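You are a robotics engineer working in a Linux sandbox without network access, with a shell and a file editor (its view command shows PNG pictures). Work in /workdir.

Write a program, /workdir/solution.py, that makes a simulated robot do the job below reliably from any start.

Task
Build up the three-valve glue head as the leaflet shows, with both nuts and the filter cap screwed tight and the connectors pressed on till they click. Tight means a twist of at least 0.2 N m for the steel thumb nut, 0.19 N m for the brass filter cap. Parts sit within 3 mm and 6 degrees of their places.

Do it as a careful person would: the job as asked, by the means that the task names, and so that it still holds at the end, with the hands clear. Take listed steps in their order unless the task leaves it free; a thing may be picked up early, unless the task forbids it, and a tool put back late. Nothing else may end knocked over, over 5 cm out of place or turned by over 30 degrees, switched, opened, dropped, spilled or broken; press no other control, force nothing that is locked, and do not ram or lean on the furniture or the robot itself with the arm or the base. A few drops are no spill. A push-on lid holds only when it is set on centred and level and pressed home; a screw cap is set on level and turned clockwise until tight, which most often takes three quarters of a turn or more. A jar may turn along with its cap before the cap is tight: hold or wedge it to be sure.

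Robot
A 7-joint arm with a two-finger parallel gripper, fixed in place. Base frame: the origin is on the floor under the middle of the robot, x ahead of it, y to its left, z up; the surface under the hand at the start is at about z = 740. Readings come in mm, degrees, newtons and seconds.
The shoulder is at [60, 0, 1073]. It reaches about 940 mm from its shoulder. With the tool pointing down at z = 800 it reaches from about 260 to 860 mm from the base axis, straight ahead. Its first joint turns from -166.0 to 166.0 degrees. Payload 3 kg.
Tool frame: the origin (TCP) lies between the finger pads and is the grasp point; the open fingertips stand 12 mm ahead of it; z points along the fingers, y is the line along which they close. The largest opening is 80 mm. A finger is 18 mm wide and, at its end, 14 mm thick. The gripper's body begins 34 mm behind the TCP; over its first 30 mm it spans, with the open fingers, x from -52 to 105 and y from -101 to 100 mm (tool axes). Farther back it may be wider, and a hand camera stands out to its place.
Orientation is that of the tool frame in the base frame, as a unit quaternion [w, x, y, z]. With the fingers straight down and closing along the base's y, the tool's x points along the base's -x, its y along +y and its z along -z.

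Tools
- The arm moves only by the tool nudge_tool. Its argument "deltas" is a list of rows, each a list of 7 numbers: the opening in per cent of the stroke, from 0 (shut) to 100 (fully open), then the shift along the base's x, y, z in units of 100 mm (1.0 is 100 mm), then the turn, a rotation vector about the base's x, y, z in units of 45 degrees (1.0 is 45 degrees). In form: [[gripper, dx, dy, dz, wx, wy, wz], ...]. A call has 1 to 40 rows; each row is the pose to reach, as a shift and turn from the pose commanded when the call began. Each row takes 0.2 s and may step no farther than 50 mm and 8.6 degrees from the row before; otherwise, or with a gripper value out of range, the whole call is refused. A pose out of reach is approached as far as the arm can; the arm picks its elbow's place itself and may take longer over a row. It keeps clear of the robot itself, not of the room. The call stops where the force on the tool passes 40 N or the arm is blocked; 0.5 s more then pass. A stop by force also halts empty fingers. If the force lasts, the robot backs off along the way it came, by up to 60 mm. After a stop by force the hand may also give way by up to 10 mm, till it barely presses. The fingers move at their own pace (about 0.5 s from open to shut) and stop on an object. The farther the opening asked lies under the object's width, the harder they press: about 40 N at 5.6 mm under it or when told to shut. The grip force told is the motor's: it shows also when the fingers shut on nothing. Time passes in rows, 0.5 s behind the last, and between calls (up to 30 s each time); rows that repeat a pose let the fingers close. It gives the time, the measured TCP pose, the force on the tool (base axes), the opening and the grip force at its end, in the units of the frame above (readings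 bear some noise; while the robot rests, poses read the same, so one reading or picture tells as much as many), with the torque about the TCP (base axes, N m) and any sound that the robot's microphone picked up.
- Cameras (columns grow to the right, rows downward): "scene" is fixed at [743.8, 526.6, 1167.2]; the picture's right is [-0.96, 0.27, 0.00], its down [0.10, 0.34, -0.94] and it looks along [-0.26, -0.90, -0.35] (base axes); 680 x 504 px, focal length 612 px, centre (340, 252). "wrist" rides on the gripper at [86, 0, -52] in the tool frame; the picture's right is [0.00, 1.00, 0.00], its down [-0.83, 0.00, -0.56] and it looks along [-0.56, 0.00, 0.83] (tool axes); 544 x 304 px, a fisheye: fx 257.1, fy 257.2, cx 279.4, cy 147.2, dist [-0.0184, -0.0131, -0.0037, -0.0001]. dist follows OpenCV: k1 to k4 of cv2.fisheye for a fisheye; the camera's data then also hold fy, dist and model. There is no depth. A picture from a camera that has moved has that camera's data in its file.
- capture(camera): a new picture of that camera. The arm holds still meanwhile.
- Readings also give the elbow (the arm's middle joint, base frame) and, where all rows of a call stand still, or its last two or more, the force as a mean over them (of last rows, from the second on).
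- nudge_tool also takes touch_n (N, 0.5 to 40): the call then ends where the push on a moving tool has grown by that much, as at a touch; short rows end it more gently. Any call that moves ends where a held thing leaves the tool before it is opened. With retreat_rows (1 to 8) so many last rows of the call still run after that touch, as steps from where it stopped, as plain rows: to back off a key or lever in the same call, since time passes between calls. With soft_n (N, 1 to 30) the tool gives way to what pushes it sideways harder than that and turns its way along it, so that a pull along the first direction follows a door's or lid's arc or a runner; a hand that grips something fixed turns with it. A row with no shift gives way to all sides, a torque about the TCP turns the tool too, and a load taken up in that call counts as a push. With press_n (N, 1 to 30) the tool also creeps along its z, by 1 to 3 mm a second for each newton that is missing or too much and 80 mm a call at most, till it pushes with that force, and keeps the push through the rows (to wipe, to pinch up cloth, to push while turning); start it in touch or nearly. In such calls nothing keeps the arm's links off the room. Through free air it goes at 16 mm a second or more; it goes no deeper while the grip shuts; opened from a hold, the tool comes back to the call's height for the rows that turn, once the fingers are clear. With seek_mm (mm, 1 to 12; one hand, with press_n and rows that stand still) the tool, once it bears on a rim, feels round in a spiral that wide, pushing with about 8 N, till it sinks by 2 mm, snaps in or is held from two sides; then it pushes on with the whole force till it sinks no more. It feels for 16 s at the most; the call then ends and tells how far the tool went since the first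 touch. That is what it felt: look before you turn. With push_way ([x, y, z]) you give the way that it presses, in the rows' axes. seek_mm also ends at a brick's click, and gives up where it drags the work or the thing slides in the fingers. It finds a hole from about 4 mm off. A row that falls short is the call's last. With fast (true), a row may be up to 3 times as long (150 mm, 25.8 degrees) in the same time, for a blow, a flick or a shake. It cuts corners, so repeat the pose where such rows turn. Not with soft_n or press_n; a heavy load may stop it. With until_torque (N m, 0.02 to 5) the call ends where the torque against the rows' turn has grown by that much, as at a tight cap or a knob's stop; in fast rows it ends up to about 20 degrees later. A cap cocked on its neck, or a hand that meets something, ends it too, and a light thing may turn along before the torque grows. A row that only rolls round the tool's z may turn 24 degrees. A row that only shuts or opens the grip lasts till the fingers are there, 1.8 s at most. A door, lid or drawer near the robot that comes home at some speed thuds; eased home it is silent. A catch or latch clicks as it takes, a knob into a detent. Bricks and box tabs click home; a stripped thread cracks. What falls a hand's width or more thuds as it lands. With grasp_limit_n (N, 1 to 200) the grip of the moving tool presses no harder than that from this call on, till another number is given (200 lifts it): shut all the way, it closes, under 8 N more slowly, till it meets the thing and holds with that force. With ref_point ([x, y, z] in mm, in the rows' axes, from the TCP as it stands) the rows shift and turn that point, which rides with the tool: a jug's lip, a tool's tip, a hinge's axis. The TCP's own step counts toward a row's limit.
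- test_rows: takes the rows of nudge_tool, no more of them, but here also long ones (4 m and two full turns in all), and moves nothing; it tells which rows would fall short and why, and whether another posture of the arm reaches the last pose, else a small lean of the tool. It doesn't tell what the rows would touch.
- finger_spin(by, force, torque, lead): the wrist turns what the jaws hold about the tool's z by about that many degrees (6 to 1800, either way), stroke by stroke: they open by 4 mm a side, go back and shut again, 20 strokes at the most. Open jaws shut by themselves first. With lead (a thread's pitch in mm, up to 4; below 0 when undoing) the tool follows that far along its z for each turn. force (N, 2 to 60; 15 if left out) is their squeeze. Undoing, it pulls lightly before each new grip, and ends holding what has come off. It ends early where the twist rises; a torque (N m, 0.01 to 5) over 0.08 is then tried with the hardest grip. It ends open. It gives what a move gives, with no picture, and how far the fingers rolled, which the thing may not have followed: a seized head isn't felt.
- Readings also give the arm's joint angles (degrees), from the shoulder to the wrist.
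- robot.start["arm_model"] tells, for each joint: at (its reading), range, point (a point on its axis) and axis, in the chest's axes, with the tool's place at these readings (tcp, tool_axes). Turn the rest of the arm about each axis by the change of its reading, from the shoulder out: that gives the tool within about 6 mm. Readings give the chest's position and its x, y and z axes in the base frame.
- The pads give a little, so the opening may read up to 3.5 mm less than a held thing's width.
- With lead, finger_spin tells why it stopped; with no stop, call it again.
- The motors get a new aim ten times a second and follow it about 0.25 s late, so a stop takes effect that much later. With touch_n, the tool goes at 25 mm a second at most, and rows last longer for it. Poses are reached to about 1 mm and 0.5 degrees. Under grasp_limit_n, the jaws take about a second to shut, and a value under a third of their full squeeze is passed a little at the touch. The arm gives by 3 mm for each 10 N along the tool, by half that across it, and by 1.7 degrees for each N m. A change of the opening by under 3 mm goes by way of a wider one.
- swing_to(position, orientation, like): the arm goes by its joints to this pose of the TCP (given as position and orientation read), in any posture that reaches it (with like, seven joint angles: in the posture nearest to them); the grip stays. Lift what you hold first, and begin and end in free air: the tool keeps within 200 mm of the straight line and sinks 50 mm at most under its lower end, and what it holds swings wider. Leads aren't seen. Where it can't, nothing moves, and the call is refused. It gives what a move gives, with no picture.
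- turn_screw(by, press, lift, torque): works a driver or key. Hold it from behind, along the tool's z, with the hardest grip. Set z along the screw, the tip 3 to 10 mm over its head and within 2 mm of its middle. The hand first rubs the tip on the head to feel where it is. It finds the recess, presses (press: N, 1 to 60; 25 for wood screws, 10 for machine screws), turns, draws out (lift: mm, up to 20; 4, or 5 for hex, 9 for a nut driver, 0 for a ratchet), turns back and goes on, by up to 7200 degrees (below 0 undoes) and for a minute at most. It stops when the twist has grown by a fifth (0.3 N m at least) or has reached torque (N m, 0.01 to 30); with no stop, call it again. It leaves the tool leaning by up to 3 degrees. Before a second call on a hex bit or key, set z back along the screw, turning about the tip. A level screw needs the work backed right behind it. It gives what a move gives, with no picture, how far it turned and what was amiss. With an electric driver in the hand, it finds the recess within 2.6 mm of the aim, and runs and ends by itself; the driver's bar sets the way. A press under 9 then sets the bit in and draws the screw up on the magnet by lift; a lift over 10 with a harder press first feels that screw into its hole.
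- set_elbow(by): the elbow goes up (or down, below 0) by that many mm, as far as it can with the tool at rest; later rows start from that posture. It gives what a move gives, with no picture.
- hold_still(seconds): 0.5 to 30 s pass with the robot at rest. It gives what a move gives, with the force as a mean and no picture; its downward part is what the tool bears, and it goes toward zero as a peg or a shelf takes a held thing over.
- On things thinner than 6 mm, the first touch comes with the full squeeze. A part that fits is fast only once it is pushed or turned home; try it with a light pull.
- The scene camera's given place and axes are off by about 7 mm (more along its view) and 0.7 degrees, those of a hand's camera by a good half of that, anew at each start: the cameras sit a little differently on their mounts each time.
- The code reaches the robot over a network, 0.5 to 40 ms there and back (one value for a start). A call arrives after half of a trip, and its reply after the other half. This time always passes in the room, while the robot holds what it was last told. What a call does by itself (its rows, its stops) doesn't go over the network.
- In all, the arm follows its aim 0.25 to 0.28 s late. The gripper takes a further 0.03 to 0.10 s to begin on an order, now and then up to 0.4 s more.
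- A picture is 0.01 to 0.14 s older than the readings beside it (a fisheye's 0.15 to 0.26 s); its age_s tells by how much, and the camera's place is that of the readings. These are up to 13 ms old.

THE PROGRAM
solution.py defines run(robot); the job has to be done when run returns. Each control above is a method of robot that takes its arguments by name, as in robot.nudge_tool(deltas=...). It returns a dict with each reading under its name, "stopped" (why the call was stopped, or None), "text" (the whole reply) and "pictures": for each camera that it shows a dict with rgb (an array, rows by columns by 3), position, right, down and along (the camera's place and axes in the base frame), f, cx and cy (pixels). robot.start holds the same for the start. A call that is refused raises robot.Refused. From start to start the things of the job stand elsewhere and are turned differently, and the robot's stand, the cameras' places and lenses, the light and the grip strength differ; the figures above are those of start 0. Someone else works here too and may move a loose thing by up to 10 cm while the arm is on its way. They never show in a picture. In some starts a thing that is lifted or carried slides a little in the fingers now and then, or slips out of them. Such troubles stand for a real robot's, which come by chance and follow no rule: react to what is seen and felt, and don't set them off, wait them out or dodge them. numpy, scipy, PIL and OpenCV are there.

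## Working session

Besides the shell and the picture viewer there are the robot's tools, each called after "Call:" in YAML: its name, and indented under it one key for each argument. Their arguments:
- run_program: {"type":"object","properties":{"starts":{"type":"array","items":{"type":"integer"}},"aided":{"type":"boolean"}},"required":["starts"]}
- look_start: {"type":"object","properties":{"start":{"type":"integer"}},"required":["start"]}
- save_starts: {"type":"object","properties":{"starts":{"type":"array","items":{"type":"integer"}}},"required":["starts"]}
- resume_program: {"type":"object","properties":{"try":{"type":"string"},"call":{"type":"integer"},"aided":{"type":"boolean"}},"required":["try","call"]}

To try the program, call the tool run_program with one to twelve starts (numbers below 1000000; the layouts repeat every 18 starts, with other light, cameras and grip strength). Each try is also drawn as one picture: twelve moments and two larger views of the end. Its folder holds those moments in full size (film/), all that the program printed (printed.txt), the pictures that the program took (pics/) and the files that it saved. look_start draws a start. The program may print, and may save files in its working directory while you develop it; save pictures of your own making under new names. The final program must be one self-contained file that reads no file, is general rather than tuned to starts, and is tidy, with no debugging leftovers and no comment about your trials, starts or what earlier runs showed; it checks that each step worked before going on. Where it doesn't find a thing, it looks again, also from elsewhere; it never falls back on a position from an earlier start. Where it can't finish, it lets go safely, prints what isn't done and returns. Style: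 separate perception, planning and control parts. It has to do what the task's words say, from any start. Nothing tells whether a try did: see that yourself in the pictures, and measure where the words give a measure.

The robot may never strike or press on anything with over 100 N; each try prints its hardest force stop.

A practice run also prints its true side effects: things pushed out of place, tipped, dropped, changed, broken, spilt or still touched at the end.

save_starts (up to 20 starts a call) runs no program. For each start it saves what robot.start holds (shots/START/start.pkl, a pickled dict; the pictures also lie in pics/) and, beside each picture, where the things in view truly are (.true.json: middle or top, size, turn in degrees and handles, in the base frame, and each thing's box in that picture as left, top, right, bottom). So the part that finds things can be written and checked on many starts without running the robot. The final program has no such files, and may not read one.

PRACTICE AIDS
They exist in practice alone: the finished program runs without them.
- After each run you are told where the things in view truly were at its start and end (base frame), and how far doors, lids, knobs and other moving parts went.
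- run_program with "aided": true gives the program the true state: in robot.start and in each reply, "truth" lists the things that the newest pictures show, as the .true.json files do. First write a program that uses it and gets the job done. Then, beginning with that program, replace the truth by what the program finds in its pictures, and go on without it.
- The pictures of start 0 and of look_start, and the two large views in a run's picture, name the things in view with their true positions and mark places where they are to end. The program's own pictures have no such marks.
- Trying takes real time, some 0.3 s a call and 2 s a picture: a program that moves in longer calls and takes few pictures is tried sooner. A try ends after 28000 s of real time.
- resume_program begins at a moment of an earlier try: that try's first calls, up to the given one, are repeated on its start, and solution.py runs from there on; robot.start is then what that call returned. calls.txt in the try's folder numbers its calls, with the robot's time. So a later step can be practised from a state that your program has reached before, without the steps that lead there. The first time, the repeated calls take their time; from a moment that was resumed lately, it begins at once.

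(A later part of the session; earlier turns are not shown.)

```bash
cd /workdir; ls; ls dev; wc -l dev/p*.py; cat dev/p1_core.py dev/p2_kit.py
```

```text
dev
pics
runs
shots
solution.py
start0
view
B0.pkl
B1.pkl
__pycache__
base.py
cal0.py
cal1.py
cal2.py
col0.py
crop.py
d_head.py
fit0.py
geo.py
model0.py
mont.py
p1_core.py
p2_kit.py
p3_view.py
p3b_find.py
p4_bench.py
p5_plan.py
p6_arm.py
t1.py
t2.py
t3.py
t4.py
t5.py
t6.py
t7.py
t8.py
t9.py
x0.npy
x_arm.py
x_head.py
x_survey.py
  242 dev/p1_core.py
  125 dev/p2_kit.py
  256 dev/p3_view.py
  104 dev/p3b_find.py
  189 dev/p4_bench.py
  150 dev/p5_plan.py
  123 dev/p6_arm.py
 1189 total
"""Builds the three-valve glue head of the leaflet.

Lengths are in mm, angles in degrees, forces in N; poses are 4x4 matrices in the base frame.
The parts of this file: geometry, the models of the kit, perception, planning, control, the job.
"""
import functools
import itertools

import cv2
import numpy as np
from scipy import ndimage
from scipy.spatial.transform import Rotation

# ----------------------------------------------------------------------------------------------
# Geometry
# ----------------------------------------------------------------------------------------------

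X, Y, Z = np.eye(3)


def unit(v):
    v = np.asarray(v, float)
    return v / (np.linalg.norm(v, axis=-1, keepdims=True) + 1e-12)


def shift(x=0.0, y=0.0, z=0.0):
    pose = np.eye(4)
    pose[:3, 3] = x, y, z
    return pose


def turn(axis, degrees):
    pose = np.eye(4)
    pose[:3, :3] = cv2.Rodrigues(np.radians(np.asarray(axis, float) * degrees))[0]
    return pose


def inverse(pose):
    out = np.eye(4)
    out[:3, :3] = pose[:3, :3].T
    out[:3, 3] = -pose[:3, 3] @ pose[:3, :3]
    return out


def apply(pose, points):
    return np.asarray(points, float) @ pose[:3, :3].T + pose[:3, 3]


def nudged(pose, twist):
    """The pose after a shift and a turn (six numbers) in its own axes."""
    return pose @ shift(*twist[:3]) @ turn(twist[3:], 1.0)


def twist_of(pose):
    return np.r_[pose[:3, 3], Rotation.from_matrix(pose[:3, :3]).as_rotvec(degrees=True)]


def gap(a, b):
    """Shift and rotation vector, in base axes, that lead from pose a to pose b."""
    spin = Rotation.from_matrix(b[:3, :3] @ a[:3, :3].T).as_rotvec(degrees=True)
    return b[:3, 3] - a[:3, 3], spin


def between(a, b, share):
    move, spin = gap(a, b)
    pose = turn(spin, share) @ a
    pose[:3, 3] = a[:3, 3] + move * share
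    return pose


def yaw_of(pose):
    return bearing(pose[:3, 0])


def bearing(point):
    return float(np.degrees(np.arctan2(point[1], point[0])))


def tilt_of(pose):
    return angle_between(pose[:3, 2], Z)


def angle_between(a, b):
    return float(np.degrees(np.arccos(np.clip(unit(a) @ unit(b), -1, 1))))


def wrap(degrees, period=360.0):
    return (degrees + period / 2) % period - period / 2


def lattice(*axes):
    """All combinations of the values along each axis, one point to a row."""
    return np.stack(np.meshgrid(*axes, indexing='ij'), -1).reshape(-1, len(axes)).astype(float)


def distance(a, b):
    return float(np.linalg.norm(a[:3, 3] - b[:3, 3]))


class Solid:
    """A convex body: its bounding planes, its corners and sample points on its edges.

    An edge sample is a row of point, tangent and the normals of the two faces that meet there.
    """
    SIDES = 12

    def __init__(self, frame, planes=(), corners=(), edges=(), mantle=None):
        self.planes = np.reshape(planes, (-1, 4)) @ (inverse(frame) * np.outer((1, 1, 1, -1), (1, 1, 1, -1)))
        self.corners = apply(frame, np.reshape(corners, (-1, 3)))
        self.edges = np.concatenate([np.zeros((0, 4, 3)), *edges]) @ frame[:3, :3].T
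        self.edges[:, 0] += frame[:3, 3]
        self.mantle = mantle and (frame, *mantle)


def box(x0, x1, y0, y1, z0, z1, step=3.0, edges='all', frame=np.eye(4)):
    low, high = np.array([x0, y0, z0], float), np.array([x1, y1, z1], float)
    planes = np.array([[*a, h] for a, h in zip(np.eye(3), high)]
                      + [[*-a, -l] for a, l in zip(np.eye(3), low)])
    samples = []
    for along in range(3):
        a, b = [k for k in range(3) if k != along]
        count = max(2, int((high[along] - low[along]) / step))
        for sa, sb in itertools.product((-1, 1), repeat=2):
            if edges == 'none' or (edges == 'top' and (b, sb) != (2, 1)):
                continue
            rows = np.zeros((count, 4, 3))
            rows[:, 0, along] = np.linspace(low[along], high[along], count + 2)[1:-1]
            rows[:, 0, a] = high[a] if sa > 0 else low[a]
            rows[:, 0, b] = high[b] if sb > 0 else low[b]
            rows[:, 1, along], rows[:, 2, a], rows[:, 3, b] = 1, sa, sb
            samples.append(rows)
    corners = np.array(list(itertools.product((x0, x1), (y0, y1), (z0, z1))), float)
    return Solid(frame, np.resize(planes, (Solid.SIDES + 2, 4)), corners, samples)


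def spokes(count):
    angles = (np.arange(count) + 0.5) * 2 * np.pi / count
    return np.stack([np.cos(angles), np.sin(angles), 0 * angles], 1)


def circle_samples(radius, z, face, wall):
    out = spokes(int(np.clip(2.2 * radius, 10, 36)))
    flat = face * Z + 0 * out
    return np.stack([radius * out + z * Z, np.cross(Z, out), flat, out if wall else flat], 1)


def rod(radius, z0, z1, frame=np.eye(4), rims=(True, True), sides=True):
    """A cylinder along the z of its frame; rims and sides tell which outlines show in pictures."""
    offsets = np.r_[np.full(Solid.SIDES, radius * np.cos(np.pi / Solid.SIDES)), z1, -z0]
    planes = np.c_[np.vstack([spokes(Solid.SIDES), Z, -Z]), offsets]
    corners = np.vstack([radius * spokes(16) + z * Z for z in (z0, z1)])
    samples = [circle_samples(radius, z, face, True) for z, face, shown in zip((z0, z1), (-1, 1), rims) if shown]
    return Solid(frame, planes, corners, samples, (radius, z0, z1) if sides else None)


def rim(radius, z, frame=np.eye(4), face=1):
    """The edge of a hole or a spot on a flat face."""
    return Solid(frame, edges=[circle_samples(radius, z, face, False)])


class Shape:
    """A rigid thing made of convex solids."""

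    def __init__(self, *solids):
        self.solids = [s for s in solids if len(s.planes)]
        self.planes = np.array([s.planes for s in self.solids])
        self.corners = np.vstack([s.corners for s in self.solids])
        self.edges = np.concatenate([s.edges for s in solids])
        self.mantles = [s.mantle for s in solids if s.mantle]
        ends = np.cumsum([len(s.corners) for s in self.solids])
        self.spans = [slice(a, b) for a, b in zip([0, *ends], ends)]
        self.middle = (self.corners.min(0) + self.corners.max(0)) / 2
        self.sizes = np.sort(np.ptp(self.corners, axis=0))
        self.area = self.sizes[0] * self.sizes[1]
        self.radius = np.linalg.norm(self.corners - self.middle, axis=1).max()

    def outline(self, eye):
        """Points and tangents of the edges that face the eye, in the shape's own frame."""
        facing = np.einsum('nkj,nj->nk', self.edges[:, 2:], unit(eye - self.edges[:, 0])).max(1) > 0.02
        points, tangents = [self.edges[facing, 0]], [self.edges[facing, 1]]
        for frame, radius, z0, z1 in self.mantles:
            level = apply(inverse(frame), eye) * (1, 1, 0)
            near = radius / (np.linalg.norm(level) + 1e-9)
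            if near < 0.8:
                heights = np.linspace(z0, z1, max(2, int((z1 - z0) / 2.5)) + 2)[1:-1, None] * Z
                for side in (-1, 1):
                    foot = near * unit(level) + side * np.sqrt(1 - near ** 2) * np.cross(Z, unit(level))
                    points.append(apply(frame, radius * foot + heights))
                    tangents.append(np.tile(frame[:3, 2], (len(heights), 1)))
        return np.vstack(points), np.vstack(tangents)

    def hides(self, eye, points, margin=-0.25):
        """Which points lie behind this shape (grown by margin), all in the shape's own frame."""
        sight = eye - points
        length = np.linalg.norm(sight, axis=1)
        sight = sight / length[:, None]
        along = ((self.middle - points) * sight).sum(1)
        aside = np.linalg.norm(self.middle - points - along[:, None] * sight, axis=1)
        near = np.flatnonzero((aside < self.radius + abs(margin)) & (along > -self.radius))
        hidden = np.zeros(len(points), bool)
        if len(near):
            normals = self.planes[..., :3].reshape(-1, 3).T
            slack = self.planes[..., 3].ravel() + margin - points[near] @ normals
            rate = sight[near] @ normals + 1e-9
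            size = (len(near), *self.planes.shape[:2])
            cross = (slack / rate).reshape(size)
            leaving = (rate > 0).reshape(size)
            enter = np.where(leaving, 0, cross).max(2).clip(0)
            leave = np.minimum(np.where(leaving, cross, np.inf).min(2), length[near, None])
            hidden[near] = (leave > enter + 0.05).any(1)
        return hidden

    def clearance(self, points):
        """About how far the points (own frame) are from the shape; below 0 inside it."""
        heights = np.einsum('nj,skj->nsk', points, self.planes[..., :3]) - self.planes[..., 3]
        return heights.max(2).min(1)


class Body:
    """A shape at a pose."""

    def __init__(self, kind, pose, shape=None):
        self.kind = kind
        self.pose = pose
        self.shape = shape or SHAPES[kind]

    @property
    def place(self):
        return self.pose[:3, 3]

    @property
    def middle(self):
        return apply(self.pose, self.shape.middle)

    @property
    def points(self):
        return apply(self.pose, np.vstack([self.shape.corners, self.shape.edges[:, 0]]))

    def hides(self, eye, points, margin=-0.25):
        back = inverse(self.pose)
        return self.shape.hides(apply(back, eye), apply(back, points), margin)


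# ----------------------------------------------------------------------------------------------
# The kit and the hand
#
# A part's frame has its origin in the middle of its foot, with z up as it is fitted. The manifold's
# origin is on the table under valve 2, with x toward the filter port and y away from its front.
# ----------------------------------------------------------------------------------------------

TABLE = 740.0
VALVES = (-65.0, 0.0, 65.0)
STUDS = (-32.5, 32.5)
PORT = 132.0
DECK = 56.0
RACK_SLOTS = [shift(x, 0, 4) for x in (-45, 0, 45)]
SOCKET = shift(0, -31, 10)
GLAND = shift(z=14) @ turn(X, 90)
THREAD_LEAD = 1.5
LEAFLET_HALF_WIDTH, LEAFLET_LEAN = 210.0, turn(X, -33)

SHAPES = {
    'manifold': Shape(
        box(-93, 157, -23, 23, 32, 56.3, edges='top'), box(-93, 157, -20, 20, 0, 32, edges='none'),
        box(-124, 188, -34.5, 34.5, 0, 3, step=6),
        *[rod(3.9, 56, 126.3, shift(x), rims=(False, True)) for x in STUDS],
        *[rod(6.3, 56, 68, shift(x)) for x in VALVES], *[rim(3.5, 68, shift(x)) for x in VALVES],
        rod(15.6, 56, 68, shift(PORT)), rim(11.4, 68, shift(PORT))),
    'deck': Shape(box(-93, 157, -23, 23, 0, 0.3)),
    'leaflet': Shape(box(-LEAFLET_HALF_WIDTH, LEAFLET_HALF_WIDTH, 0, 2, 0, 320, step=10, frame=LEAFLET_LEAN)),
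    'rack': Shape(box(-69.2, 69.2, -18, 18, 0, 28.6)),
    'seal': Shape(rod(12.9, 0, 8), rim(7.4, 8), rim(7.4, 0, face=-1)),
    'plunger': Shape(rod(6, 25, 48.5, rims=(True, False)), rod(4.4, 48.5, 49.5, rims=(False, True), sides=False),
                     rod(1.5, 0, 25, rims=(False, False), sides=False)),
    'tube': Shape(rod(13.7, 0, 6.1), rod(9.4, 6, 39.4), rod(3.9, 39.4, 48, rims=(True, False)),
                  rod(1.8, 48, 50.8, rims=(False, True), sides=False)),
    'coil': Shape(box(-16.8, 16.8, -16.8, 16.8, 0, 34.1), rim(10.1, 34.1), box(-10.8, 10.8, -42.7, -16.8, 0, 9.9),
                  box(-6.1, 6.1, -34.7, -27.3, 9.9, 15.8, step=2)),
    'bar': Shape(box(-78.9, 78.9, -11.9, 11.9, 0, 9.8), *[rim(5.1, 9.8, shift(x)) for x in VALVES],
                 *[rim(4.7, 9.8, shift(x)) for x in STUDS]),
    'nut': Shape(rod(13.4, 5.7, 15.2), rim(4.1, 15.2), rod(8.6, 0, 5.7, rims=(True, False))),
    'connector': Shape(box(-10.7, 10.7, -10.7, 10.7, 0, 23.9), rod(6.5, 10.7, 17, GLAND, rims=(False, False)),
                       rod(5, 17, 20.5, GLAND, rims=(False, True))),
    'filter': Shape(rod(10.4, 0, 46.2), rim(7.9, 46.2)),
    'cap': Shape(rod(19.9, 0, 39.8), rod(16.6, 39.8, 43, rims=(False, True), sides=False)),
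}

# The colour that fills a thing's silhouette, and the colour that is not to be seen right round it.
COLOURS = {'deck': ('white', 'white'), 'rack': ('white', 'white'),
           'seal': ('blue', 'blue'), 'bar': ('red', 'red'), 'tube': ('brass', 'brass'), 'cap': ('brass', 'brass'),
           'coil': ('thing', 'grey'), 'connector': ('grey', 'grey'), 'nut': ('grey', 'grey'),
           'filter': ('grey', 'grey'), 'plunger': ('grey', 'grey')}

# After how many degrees about its z a thing is the same again; 0 for round things.
PERIODS = {'deck': 180, 'rack': 180, 'bar': 180, 'coil': 360, 'connector': 360}


class Part:
    """How a kind of part is fitted and handled.

    seats: its places on the manifold. mouth: how far over its seat it first meets what guides it.
    grips: where the pads may bite, as point, closing axis and width. lies: turns into its other rests.
    """

    def __init__(self, name, seats, mouth, grips, lies=()):
        self.name, self.seats, self.mouth, self.grips, self.lies = name, seats, mouth, grips, lies


ON_SIDES = [turn(Y, 90), turn(Y, -90), turn(X, -90)]
UPSIDE_DOWN = turn(Y, 180)

# In the order of the leaflet.
PARTS = {
    'seal': Part('seal', [shift(x, 0, DECK) for x in VALVES], 12, [((0, 0, 7), Y, 25.8)]),
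    'plunger': Part('plunger needle', [shift(x, 0, 46) for x in VALVES], 22, [((0, 0, 38), Y, 12)], [turn(Y, 90)]),
    'tube': Part('core tube', [shift(x, 0, 64) for x in VALVES], 32, [((0, 0, 27), Y, 18.8)], [turn(Y, 96.5)]),
    'coil': Part('valve coil', [shift(x, 0, 70) for x in VALVES], 45,
                 [((0, 0, 26), Y, 33.6), ((0, 0, 22), X, 33.6)], [*ON_SIDES, UPSIDE_DOWN]),
    'bar': Part('clamp bar', [shift(0, 0, 104)], 22, [((x, 0, 7.5), Y, 23.8) for x in (0, -16, 16, -50, 50)],
                [turn(X, 90)]),
    'nut': Part('thumb nut', [shift(x, 0, 114) for x in STUDS], 12, [((0, 0, 11.5), Y, 26.4)],
                [UPSIDE_DOWN, turn(Y, 90), turn(Y, 50)]),
    'connector': Part('connector', [shift(x, 0, 70) @ SOCKET for x in VALVES], 8,
                      [((0, 0, 14), X, 21.4), ((0, -4.9, 14), Y, 31.2)], [*ON_SIDES, UPSIDE_DOWN]),
    'filter': Part('filter screen', [shift(PORT, 0, 44)], 24, [((0, 0, 34), Y, 21.2)], [turn(Y, 90)]),
    'cap': Part('filter cap', [shift(PORT, 0, DECK)], 34, [((0, 0, 35), Y, 39.8)], [turn(Y, 90), UPSIDE_DOWN]),
}


class Rest:
    """A way for a thing to lie on a level: its turn from upright, its middle's height and the yaws to try."""

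    def __init__(self, kind, spin=np.eye(4)):
        shape = SHAPES[kind]
        self.turn = spin
        self.height = -apply(spin, shape.corners - shape.middle)[:, 2].min()
        period = PERIODS.get(kind, 0) if abs(spin[2, 2]) > 0.99 else 360
        step = min(12.0, np.degrees(0.25 * shape.sizes[1] / shape.radius))
        self.yaws = np.linspace(0, period, int(period / step) + 1, endpoint=False)


def hand_shape(width):
    """The fingers and the underside of the gripper, a little too large, as they hide things."""
    solids = [box(-24, 24, -102, 102, -100, -32, edges='none')]
    for side in (1, -1):
        solids.append(box(-10.5, 10.5, *sorted([side * (width / 2 - 1.5), side * (width / 2 + 16)]), -14, 13.5,
                          edges='none'))
        solids.append(box(-12, 12, *sorted([side * width / 2, side * (width / 2 + 28)]), -40, -10, edges='none'))
    return Shape(*solids)


def skin(x0, x1, y0, y1, z0, z1, pitch):
    """Points on the faces of a box."""
    low, high = np.array([x0, y0, z0]), np.array([x1, y1, z1])
    points = lattice(*[np.linspace(a, b, int(abs(b - a) / pitch) + 2) for a, b in zip(low, high)])
    return points[((points == low) | (points == high)).any(1)]


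@functools.lru_cache(64)
def hand_points(width):
    """Points all over the hand in the tool frame: fingers, body, the box on its back, the camera, the wrist."""
    finger = np.vstack([skin(-9, 9, 0, 14.5, -6, 12, 4), skin(-10, 10, 0, 21, -11, -6, 5),
                        skin(-10.5, 10.5, 0, 26.5, -34, -11, 6)]) + width / 2 * Y
    wrist = [56 * spokes(28) + z * Z for z in range(-260, -100, 14)]
    return np.vstack([finger, finger * (1, -1, 1), skin(-18.5, 18.5, -102, 102, -62, -31, 7),
                      skin(-32, 32, -102, 102, -105, -64, 12), skin(-53, -28, -16, 16, -80, -41, 6),
                      skin(76, 113, -14, 14, -90, -44, 8), skin(31, 76, -8, 8, -105, -62, 10), *wrist])
```

```bash
cd /workdir; cat dev/p3_view.py dev/p3b_find.py
```

```text
# ----------------------------------------------------------------------------------------------
# Perception: cameras and the fitting of shapes to edges
# ----------------------------------------------------------------------------------------------


def ramp(values, zero, one):
    return np.clip((values - zero) / (one - zero), 0, 1)


def colour_maps(image, valid):
    """For each material, how much each pixel looks like it (0 to 1), judged against the green table top."""
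    logs = np.log(cv2.GaussianBlur(image, (0, 0), 0.6) + 12)
    tones = np.dstack([logs[..., 0] - logs[..., 1], logs[..., 2] - logs[..., 1], logs[..., 1]])
    lit = tones[valid & (image[..., 1] > 45)]
    counts, reds, blues = np.histogram2d(lit[:, 0], lit[:, 1], 70, [(-0.6, 0.1), (-0.5, 0.2)])
    greenish = np.add.outer(reds[1:], blues[1:]) < -0.16
    peak = np.unravel_index(np.argmax(ndimage.gaussian_filter(counts * greenish, 1.5)), counts.shape)
    ground = np.array([reds[peak[0]] + 0.005, blues[peak[1]] + 0.005])
    plain = (valid & (np.abs(tones[..., :2] - ground).max(2) < 0.05)).astype(np.float32)
    usual = np.r_[ground, np.median(tones[plain > 0, 2]) if plain.any() else 4.8]

    def spread(values):
        return cv2.resize(cv2.GaussianBlur(values[::4, ::4], (0, 0), 5), image.shape[1::-1])

    local = (spread(tones * plain[..., None]) + 0.02 * usual) / (spread(plain)[..., None] + 0.02)
    red, blue, light = np.moveaxis((tones - local).astype(np.float32), 2, 0)
    maps = {'red': ramp(red, 0.45, 0.7) * ramp(red + blue, 0.3, 0.55),
            'blue': ramp(blue - red, 0.2, 0.45) * ramp(blue, 0.12, 0.3) * ramp(light + blue, -1.2, -0.9)}
    maps['brass'] = ramp(red - blue, 0.15, 0.35) * ramp(light + red, -1.2, -0.8) * (1 - maps['red'])
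    pale = np.maximum(ramp(red + blue, 0.04, 0.16), ramp(np.abs(light + 0.1), 0.45, 0.8))
    maps['grey'] = pale * (1 - np.max(list(maps.values()), 0))
    maps['thing'] = np.max(list(maps.values()), 0)
    maps['white'] = maps['thing'] * ramp(light, -0.1, 0.15)
    maps['table'] = (1 - maps['thing']) * ramp(red + blue, 0.1, 0.05)
    return maps


class Mount:
    """How the hand camera really sits, as a correction of the place that is told for it."""
    DOUBT = (3, 3, 3, 0.5, 0.5, 0.5, 0.003)

    def __init__(self):
        self.correction = np.eye(4)
        self.zoom = 1.0


class View:
    """A picture with its camera and, for the hand camera, the state of the hand."""
    FIELD = np.radians(58)
    WOBBLE = (0.15, 0.15, 0.15, 0.04, 0.04, 0.04)

    def __init__(self, picture, mount=None, tool=None, width=80.0):
        left, _, right = np.linalg.svd(np.array([picture[k] for k in ('right', 'down', 'along')], float).T)
        self.told = shift(*picture['position'])
        self.told[:3, :3] = left @ right
        self.mount = mount or Mount()
        self.wobble = np.eye(4)
        self.focal = np.array([picture['f'], picture.get('fy', picture['f'])], float)
        self.centre = np.array([picture['cx'], picture['cy']], float)
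        self.dist = np.array(picture['dist']) if picture.get('model') == 'fisheye' else None
        self.image = np.asarray(picture['rgb'])[..., :3].astype(np.float32)
        self.tool = tool
        self.fingers = [] if tool is None else [Body('hand', tool, hand_shape(width))]
        self.covers = {}

    def grid(self):
        height, width = self.image.shape[:2]
        return np.dstack(np.meshgrid(np.arange(width), np.arange(height)))

    def maps(self):
        return colour_maps(self.image, self.free(()) > 0)

    def free(self, bodies):
        """1 where the picture shows neither the hand nor any of the bodies, else 0."""
        coarse = self.grid[::2, ::2]
        covered, far = ~self.frames(coarse, 0), None
        for body in (*self.fingers, *bodies):
            key = body.kind, body.pose.tobytes()
            if key not in self.covers:
                far = self.eye + 3000 * self.rays(coarse).reshape(-1, 3) if far is None else far
                self.covers[key] = body.hides(self.eye, far, 1.5).reshape(covered.shape)
            covered = covered | self.covers[key]
        return cv2.resize(np.float32(~covered), self.image.shape[1::-1], interpolation=cv2.INTER_NEAREST)

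    def scale(self, point):
        """Pixels to a mm at the point."""
        return self.focal[0] / np.linalg.norm(point - self.eye)

    @property
    def pose(self):
        return self.told @ self.mount.correction @ self.wobble

    @property
    def eye(self):
        return self.pose[:3, 3]

    def bend(self, angle):
        k, square = self.dist, angle * angle
        return 1 + square * (k[0] + square * (k[1] + square * (k[2] + square * k[3])))

    def pixels(self, local):
        side = np.hypot(local[..., 0], local[..., 1]) + 1e-9
        if self.dist is None:
            scale = 1 / np.maximum(local[..., 2], 1e-3)
        else:
            angle = np.minimum(np.arctan2(side, local[..., 2]), 1.3)
            scale = angle * self.bend(angle) / side
        return local[..., :2] * scale[..., None] * self.focal * self.mount.zoom + self.centre

    def project(self, points):
        return self.pixels(apply(inverse(self.pose), points))

    def rays(self, pixels):
        flat = (np.asarray(pixels, float) - self.centre) / self.focal / self.mount.zoom
        side = np.linalg.norm(flat, axis=-1, keepdims=True) + 1e-9
        angle = np.arctan(side) if self.dist is None else np.minimum(side, 1.15)
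        if self.dist is not None:
            for _ in range(6):
                angle = np.minimum(side, 1.15) / self.bend(angle)
        return np.concatenate([flat / side * np.sin(angle), np.cos(angle)], -1) @ self.pose[:3, :3].T

    def on_level(self, pixels, z):
        rays = self.rays(pixels)
        return self.eye + rays * ((z - self.eye[2]) / np.minimum(rays[..., 2:], -1e-3))

    def frames(self, pixels, border=3):
        height, width = self.image.shape[:2]
        inside = ((pixels >= border) & (pixels <= (width - 1 - border, height - 1 - border))).all(-1)
        if self.dist is not None:
            inside &= np.linalg.norm((pixels - self.centre) / self.focal, axis=-1) < self.FIELD - border / self.focal[0]
        return inside

    def sees(self, points, others=()):
        seen = self.frames(self.project(points))
        for body in (*self.fingers, *others):
            index = np.flatnonzero(seen)
            if len(index):
                seen[index] = ~body.hides(self.eye, points[index])
        return seen


def sample(image, pixels, how=cv2.INTER_LINEAR, border=cv2.BORDER_REPLICATE):
    pixels = np.asarray(pixels, np.float32)
    grid = pixels if pixels.ndim == 3 else pixels[None]
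    values = cv2.remap(image, grid[..., 0], grid[..., 1], how, borderMode=border)
    return values if pixels.ndim == 3 else values[0]


def match_edges(view, body, others, span):
    """Seeks the picture's edge across each visible outline point of the body, up to span pixels off.

    Gives the points, the edge normals in the picture, the offsets found and their weights.
    """
    eye = view.eye
    local, tangents = body.shape.outline(apply(inverse(body.pose), eye))
    points = apply(body.pose, local)
    seen = view.sees(points, [body] + [o for o in others if o is not body])
    if not seen.any():
        return np.zeros((0, 3)), np.zeros((0, 2)), np.zeros(0), np.zeros(0)
    points, tangents = points[seen], tangents[seen] @ body.pose[:3, :3].T
    pixels = view.project(points)
    along = unit(view.project(points + 0.1 * tangents) - pixels)
    across = np.stack([along[:, 1], -along[:, 0]], 1)
    steps = np.arange(-span - 1, span + 1.01, 0.25)
    line = pixels[:, None] + steps[:, None] * across[:, None]
    profile = sum(sample(view.image, line + k * along[:, None], cv2.INTER_CUBIC) for k in (-1, 0, 1)) / 3
    slope = np.linalg.norm(profile[:, 4:] - profile[:, :-4], axis=2)
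    steps = steps[3:-3]
    before, here, after = slope[:, :-2], slope[:, 1:-1], slope[:, 2:]
    merit = np.sqrt(np.minimum(here, 90)) * np.exp(-(steps / span) ** 2) * ((here >= before) & (here >= after))
    pick = np.arange(len(points)), merit.argmax(1)
    curve = np.minimum(before[pick] - 2 * here[pick] + after[pick], -1e-6)
    offsets = steps[pick[1]] + 0.125 * np.clip((before[pick] - after[pick]) / curve, -1, 1)
    weights = np.clip((here[pick] - 5) / 20, 0, 1) * (merit[pick] > 0)
    return points, across, offsets, weights


def edge_rates(view, frame, points, across):
    """How far the edges move in the picture as the points follow a twist of the frame."""
    pixels = view.project(points)
    pull = np.stack([((view.project(points + 0.02 * axis) - pixels) * across).sum(1) / 0.02
                     for axis in frame[:3, :3].T], 1)
    return np.c_[pull, np.cross(apply(inverse(frame), points), pull) * np.pi / 180]


def trust(offsets, weights, span):
    return weights / (1 + (offsets / np.maximum(0.45, 0.3 * span)) ** 2) ** 2 / 0.5 ** 2


def agreement(offsets, weights):
    return float(np.mean(weights * np.exp(-(offsets / 0.9) ** 2)))


def fit(body, views, doubt, others=(), off=3.0, frame=None):
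    """Moves the body, which may be some mm off, till its outline lies on the edges of the views.

    doubt: how unsure its pose is, as six standard deviations in the frame (level and at its middle if left out).
    Gives the share of the outline that found an edge.
    """
    first = shift(*body.middle) if frame is None else frame
    frame, local = first, inverse(first) @ body.pose
    stiffness = np.diag(1 / np.maximum(doubt, 1e-3) ** 2)
    for narrowing in (1, 0.65, 0.4, 0):
        blocks = []
        for view in views:
            span = round(float(np.clip(narrowing * off * view.scale(body.middle), 1.5 + narrowing, 14)) * 4) / 4
            points, across, offsets, weights = match_edges(view, body, others, span)
            if len(points):
                blocks.append((edge_rates(view, frame, points, across), offsets, weights, np.full(len(points), span)))
        if sum(len(block[1]) for block in blocks) < 8:
            return 0.0
        rates, offsets, weights, spans = (np.concatenate(part) for part in zip(*blocks))
        drift, step = twist_of(inverse(first) @ frame), np.zeros(6)
        for width in (2 * spans, spans, spans):
            weighed = rates.T * trust(offsets - rates @ step, weights, width)
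            step = np.linalg.solve(weighed @ rates + stiffness, weighed @ offsets - stiffness @ drift)
        frame = nudged(frame, step)
        body.pose = frame @ local
    return agreement(offsets - rates @ step, weights)


def calibrate(views, bodies, doubts, spans=(4, 3, 2, 1.5, 1.5)):
    """Fits the camera's mount together with the bodies and the small pose errors of each view."""
    mount = views[0].mount
    sigma = np.r_[Mount.DOUBT, np.ravel(doubts), np.tile(View.WOBBLE, len(views))]
    stiffness = np.diag(1 / np.maximum(sigma, 1e-4) ** 2)
    firsts = [b.pose for b in bodies]
    for span in spans:
        blocks = []
        for (v, view), (b, body) in itertools.product(enumerate(views), enumerate(bodies)):
            points, across, offsets, weights = match_edges(view, body, bodies, span)
            if len(points):
                rates = np.zeros((len(points), len(sigma)))
                at = 7 + 6 * (len(bodies) + v)
                rates[:, :6] = rates[:, at:at + 6] = -edge_rates(view, view.pose, points, across)
                rates[:, 6] = ((view.project(points) - view.centre) * across).sum(1)
                rates[:, 7 + 6 * b:13 + 6 * b] = edge_rates(view, body.pose, points, across)
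                blocks.append((rates, offsets, weights))
        rates, offsets, weights = (np.concatenate(part) for part in zip(*blocks))
        drift = np.concatenate([twist_of(mount.correction), [mount.zoom - 1]]
                               + [twist_of(inverse(f) @ b.pose) for f, b in zip(firsts, bodies)]
                               + [twist_of(view.wobble) for view in views])
        step = np.zeros(len(sigma))
        for width in (2 * span, span, span):
            weighed = rates.T * trust(offsets - rates @ step, weights, width) / 4
            step = np.linalg.solve(weighed @ rates + stiffness, weighed @ offsets - stiffness @ drift)
        mount.correction, mount.zoom = nudged(mount.correction, step[:6]), mount.zoom + step[6]
        twists = step[7:].reshape(-1, 6)
        for body, twist in zip(bodies, twists):
            body.pose = nudged(body.pose, twist)
        for view, twist in zip(views, twists[len(bodies):]):
            view.wobble = nudged(view.wobble, twist)
    return agreement(offsets - rates @ step, weights)


# ----------------------------------------------------------------------------------------------
# Perception: silhouettes and the search for things
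# ----------------------------------------------------------------------------------------------


class Window:
    """A small, straight picture cut out of a view, centred on a point and scaled in mm at that point."""
    BAND = cv2.getStructuringElement(cv2.MORPH_ELLIPSE, (7, 7))

    def __init__(self, view, centre, half, pitch):
        self.eye, self.pitch = view.eye, pitch
        self.range = np.linalg.norm(centre - self.eye)
        along = (centre - self.eye) / self.range
        right = unit(np.cross(along, view.pose[:3, 1]))
        self.axes = np.array([right, np.cross(along, right), along])
        steps = np.arange(-half, half + 1) * pitch
        self.pixels = view.project(centre + np.dstack(np.meshgrid(steps, steps)) @ self.axes[:2])

    def place(self, points):
        """Where points show, in pixels from the window's middle."""
        local = (points - self.eye) @ self.axes.T
        return local[..., :2] * (self.range / self.pitch / np.maximum(local[..., 2:], 0.2 * self.range))

    def stencil(self, body, half):
        """Weights for the body's silhouette and for a narrow band round it, each summing to 1."""
        mask = np.zeros((2 * half + 1, 2 * half + 1), np.uint8)
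        spots = ((self.place(apply(body.pose, body.shape.corners)) + half) * 16).astype(np.int32)
        for part in body.shape.spans:
            cv2.fillConvexPoly(mask, cv2.convexHull(spots[part]), 1, cv2.LINE_4, 4)
        band = cv2.dilate(mask, self.BAND) - mask
        return [layer * np.float32(1 / max(1, cv2.countNonZero(layer))) for layer in (mask, band)]


class Evidence:
    """What some views show of one kind of thing, leaving out what the bodies already known explain."""

    def __init__(self, kind, views, known):
        self.kind, self.shape, self.views = kind, SHAPES[kind], views
        self.pitch = float(np.clip(self.shape.radius / 18, 1, 6))
        self.reach = float(np.clip(0.4 * self.shape.radius, 12, 50))
        self.layers = []
        inner, outer = COLOURS[kind]
        for view in views:
            free = view.free(known)
            self.layers.append(cv2.merge([view.maps[inner] * free, -view.maps[outer] * free, free]))

    def hints(self, frame, half_x, half_y, height, allowed):
        """Spots in a rectangle round the frame's origin where the views agree on a patch of the thing's colour."""
        breadth = self.shape.sizes[1]
        pitch = breadth / 6
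        xs, ys = np.arange(-half_x, half_x, pitch), np.arange(-half_y, half_y, pitch)
        points = apply(frame, lattice(xs, ys, [0])).reshape(len(xs), len(ys), 3) * (1, 1, 0) + height * Z
        votes = sum(sample(layers, view.project(points), border=cv2.BORDER_CONSTANT)
                    for view, layers in zip(self.views, self.layers))
        near, far = (cv2.GaussianBlur(votes, (0, 0), spread) for spread in (1.5, 6))
        hope = near[..., 0] / (near[..., 2] + 0.3) - far[..., 0] / (far[..., 2] + 0.3)
        hopeful = (hope > 0.12) & allowed(points)
        points, hope, spots = points[hopeful], hope[hopeful], []
        while len(hope) and len(spots) < 40:
            spots.append(points[hope.argmax()])
            apart = np.linalg.norm(points - spots[-1], axis=1) > 1.3 * self.reach
            points, hope = points[apart], hope[apart]
        return spots

    def scores(self, centre, turns, offsets):
        """How well the silhouettes match (1 at best), for each turn and each offset of the middle from centre."""
        half = int(1.15 * self.shape.radius / self.pitch) + 4
        spare = int(1.3 * np.linalg.norm(offsets, axis=-1).max() / self.pitch) + 1
        cuts = []
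        for view, layers in zip(self.views, self.layers):
            if view.frames(view.project(centre), -0.5 * self.shape.radius * view.scale(centre)):
                window = Window(view, centre, half + spare, self.pitch)
                cut = sample(layers, window.pixels, border=cv2.BORDER_CONSTANT)
                cuts.append((cut[..., 2].mean() ** 2 / window.range, window, cut))
        cuts = sorted(cuts, key=lambda entry: -entry[0])[:4]
        bodies = [Body(self.kind, shift(*centre) @ t @ shift(*-self.shape.middle)) for t in turns]
        total, weight = np.zeros((2, len(turns), *offsets.shape[:2]))
        for _, window, cut in cuts:
            spots = window.place(centre + offsets) + spare
            votes, free = np.ascontiguousarray(cut[..., :2]), np.ascontiguousarray(cut[..., 2])
            for k, body in enumerate(bodies):
                inside, band = window.stencil(body, half)
                total[k] += sample(cv2.matchTemplate(votes, cv2.merge([inside, band]), cv2.TM_CCORR), spots)
                weight[k] += sample(cv2.matchTemplate(free, inside, cv2.TM_CCORR), spots)
        return total / np.maximum(weight, 0.8 + 0.4 * (len(cuts) > 1))

    def likeness(self, body):
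        return float(self.scores(body.middle, [shift(*-body.place) @ body.pose], np.zeros((1, 1, 3)))[0, 0, 0])

    def matches(self, spots, rests, level=TABLE):
        """For each spot and rest, the body on the level nearby whose silhouettes match best, with its score."""
        steps = np.linspace(-self.reach, self.reach, 2 * int(self.reach / self.pitch) + 1)
        offsets = lattice(steps, steps, [0]).reshape(len(steps), len(steps), 3)
        found = []
        for spot, rest in itertools.product(spots, rests):
            turns = [turn(Z, yaw) @ rest.turn for yaw in rest.yaws]
            centre = np.array([spot[0], spot[1], level + rest.height])
            scores = self.scores(centre, turns, offsets)
            k, i, j = np.unravel_index(scores.argmax(), scores.shape)
            if scores[k, i, j] > 0.25:
                pose = shift(*centre + offsets[i, j]) @ turns[k] @ shift(*-self.shape.middle)
                found.append((scores[k, i, j], Body(self.kind, pose)))
        return sorted(found, key=lambda entry: -entry[0])
```

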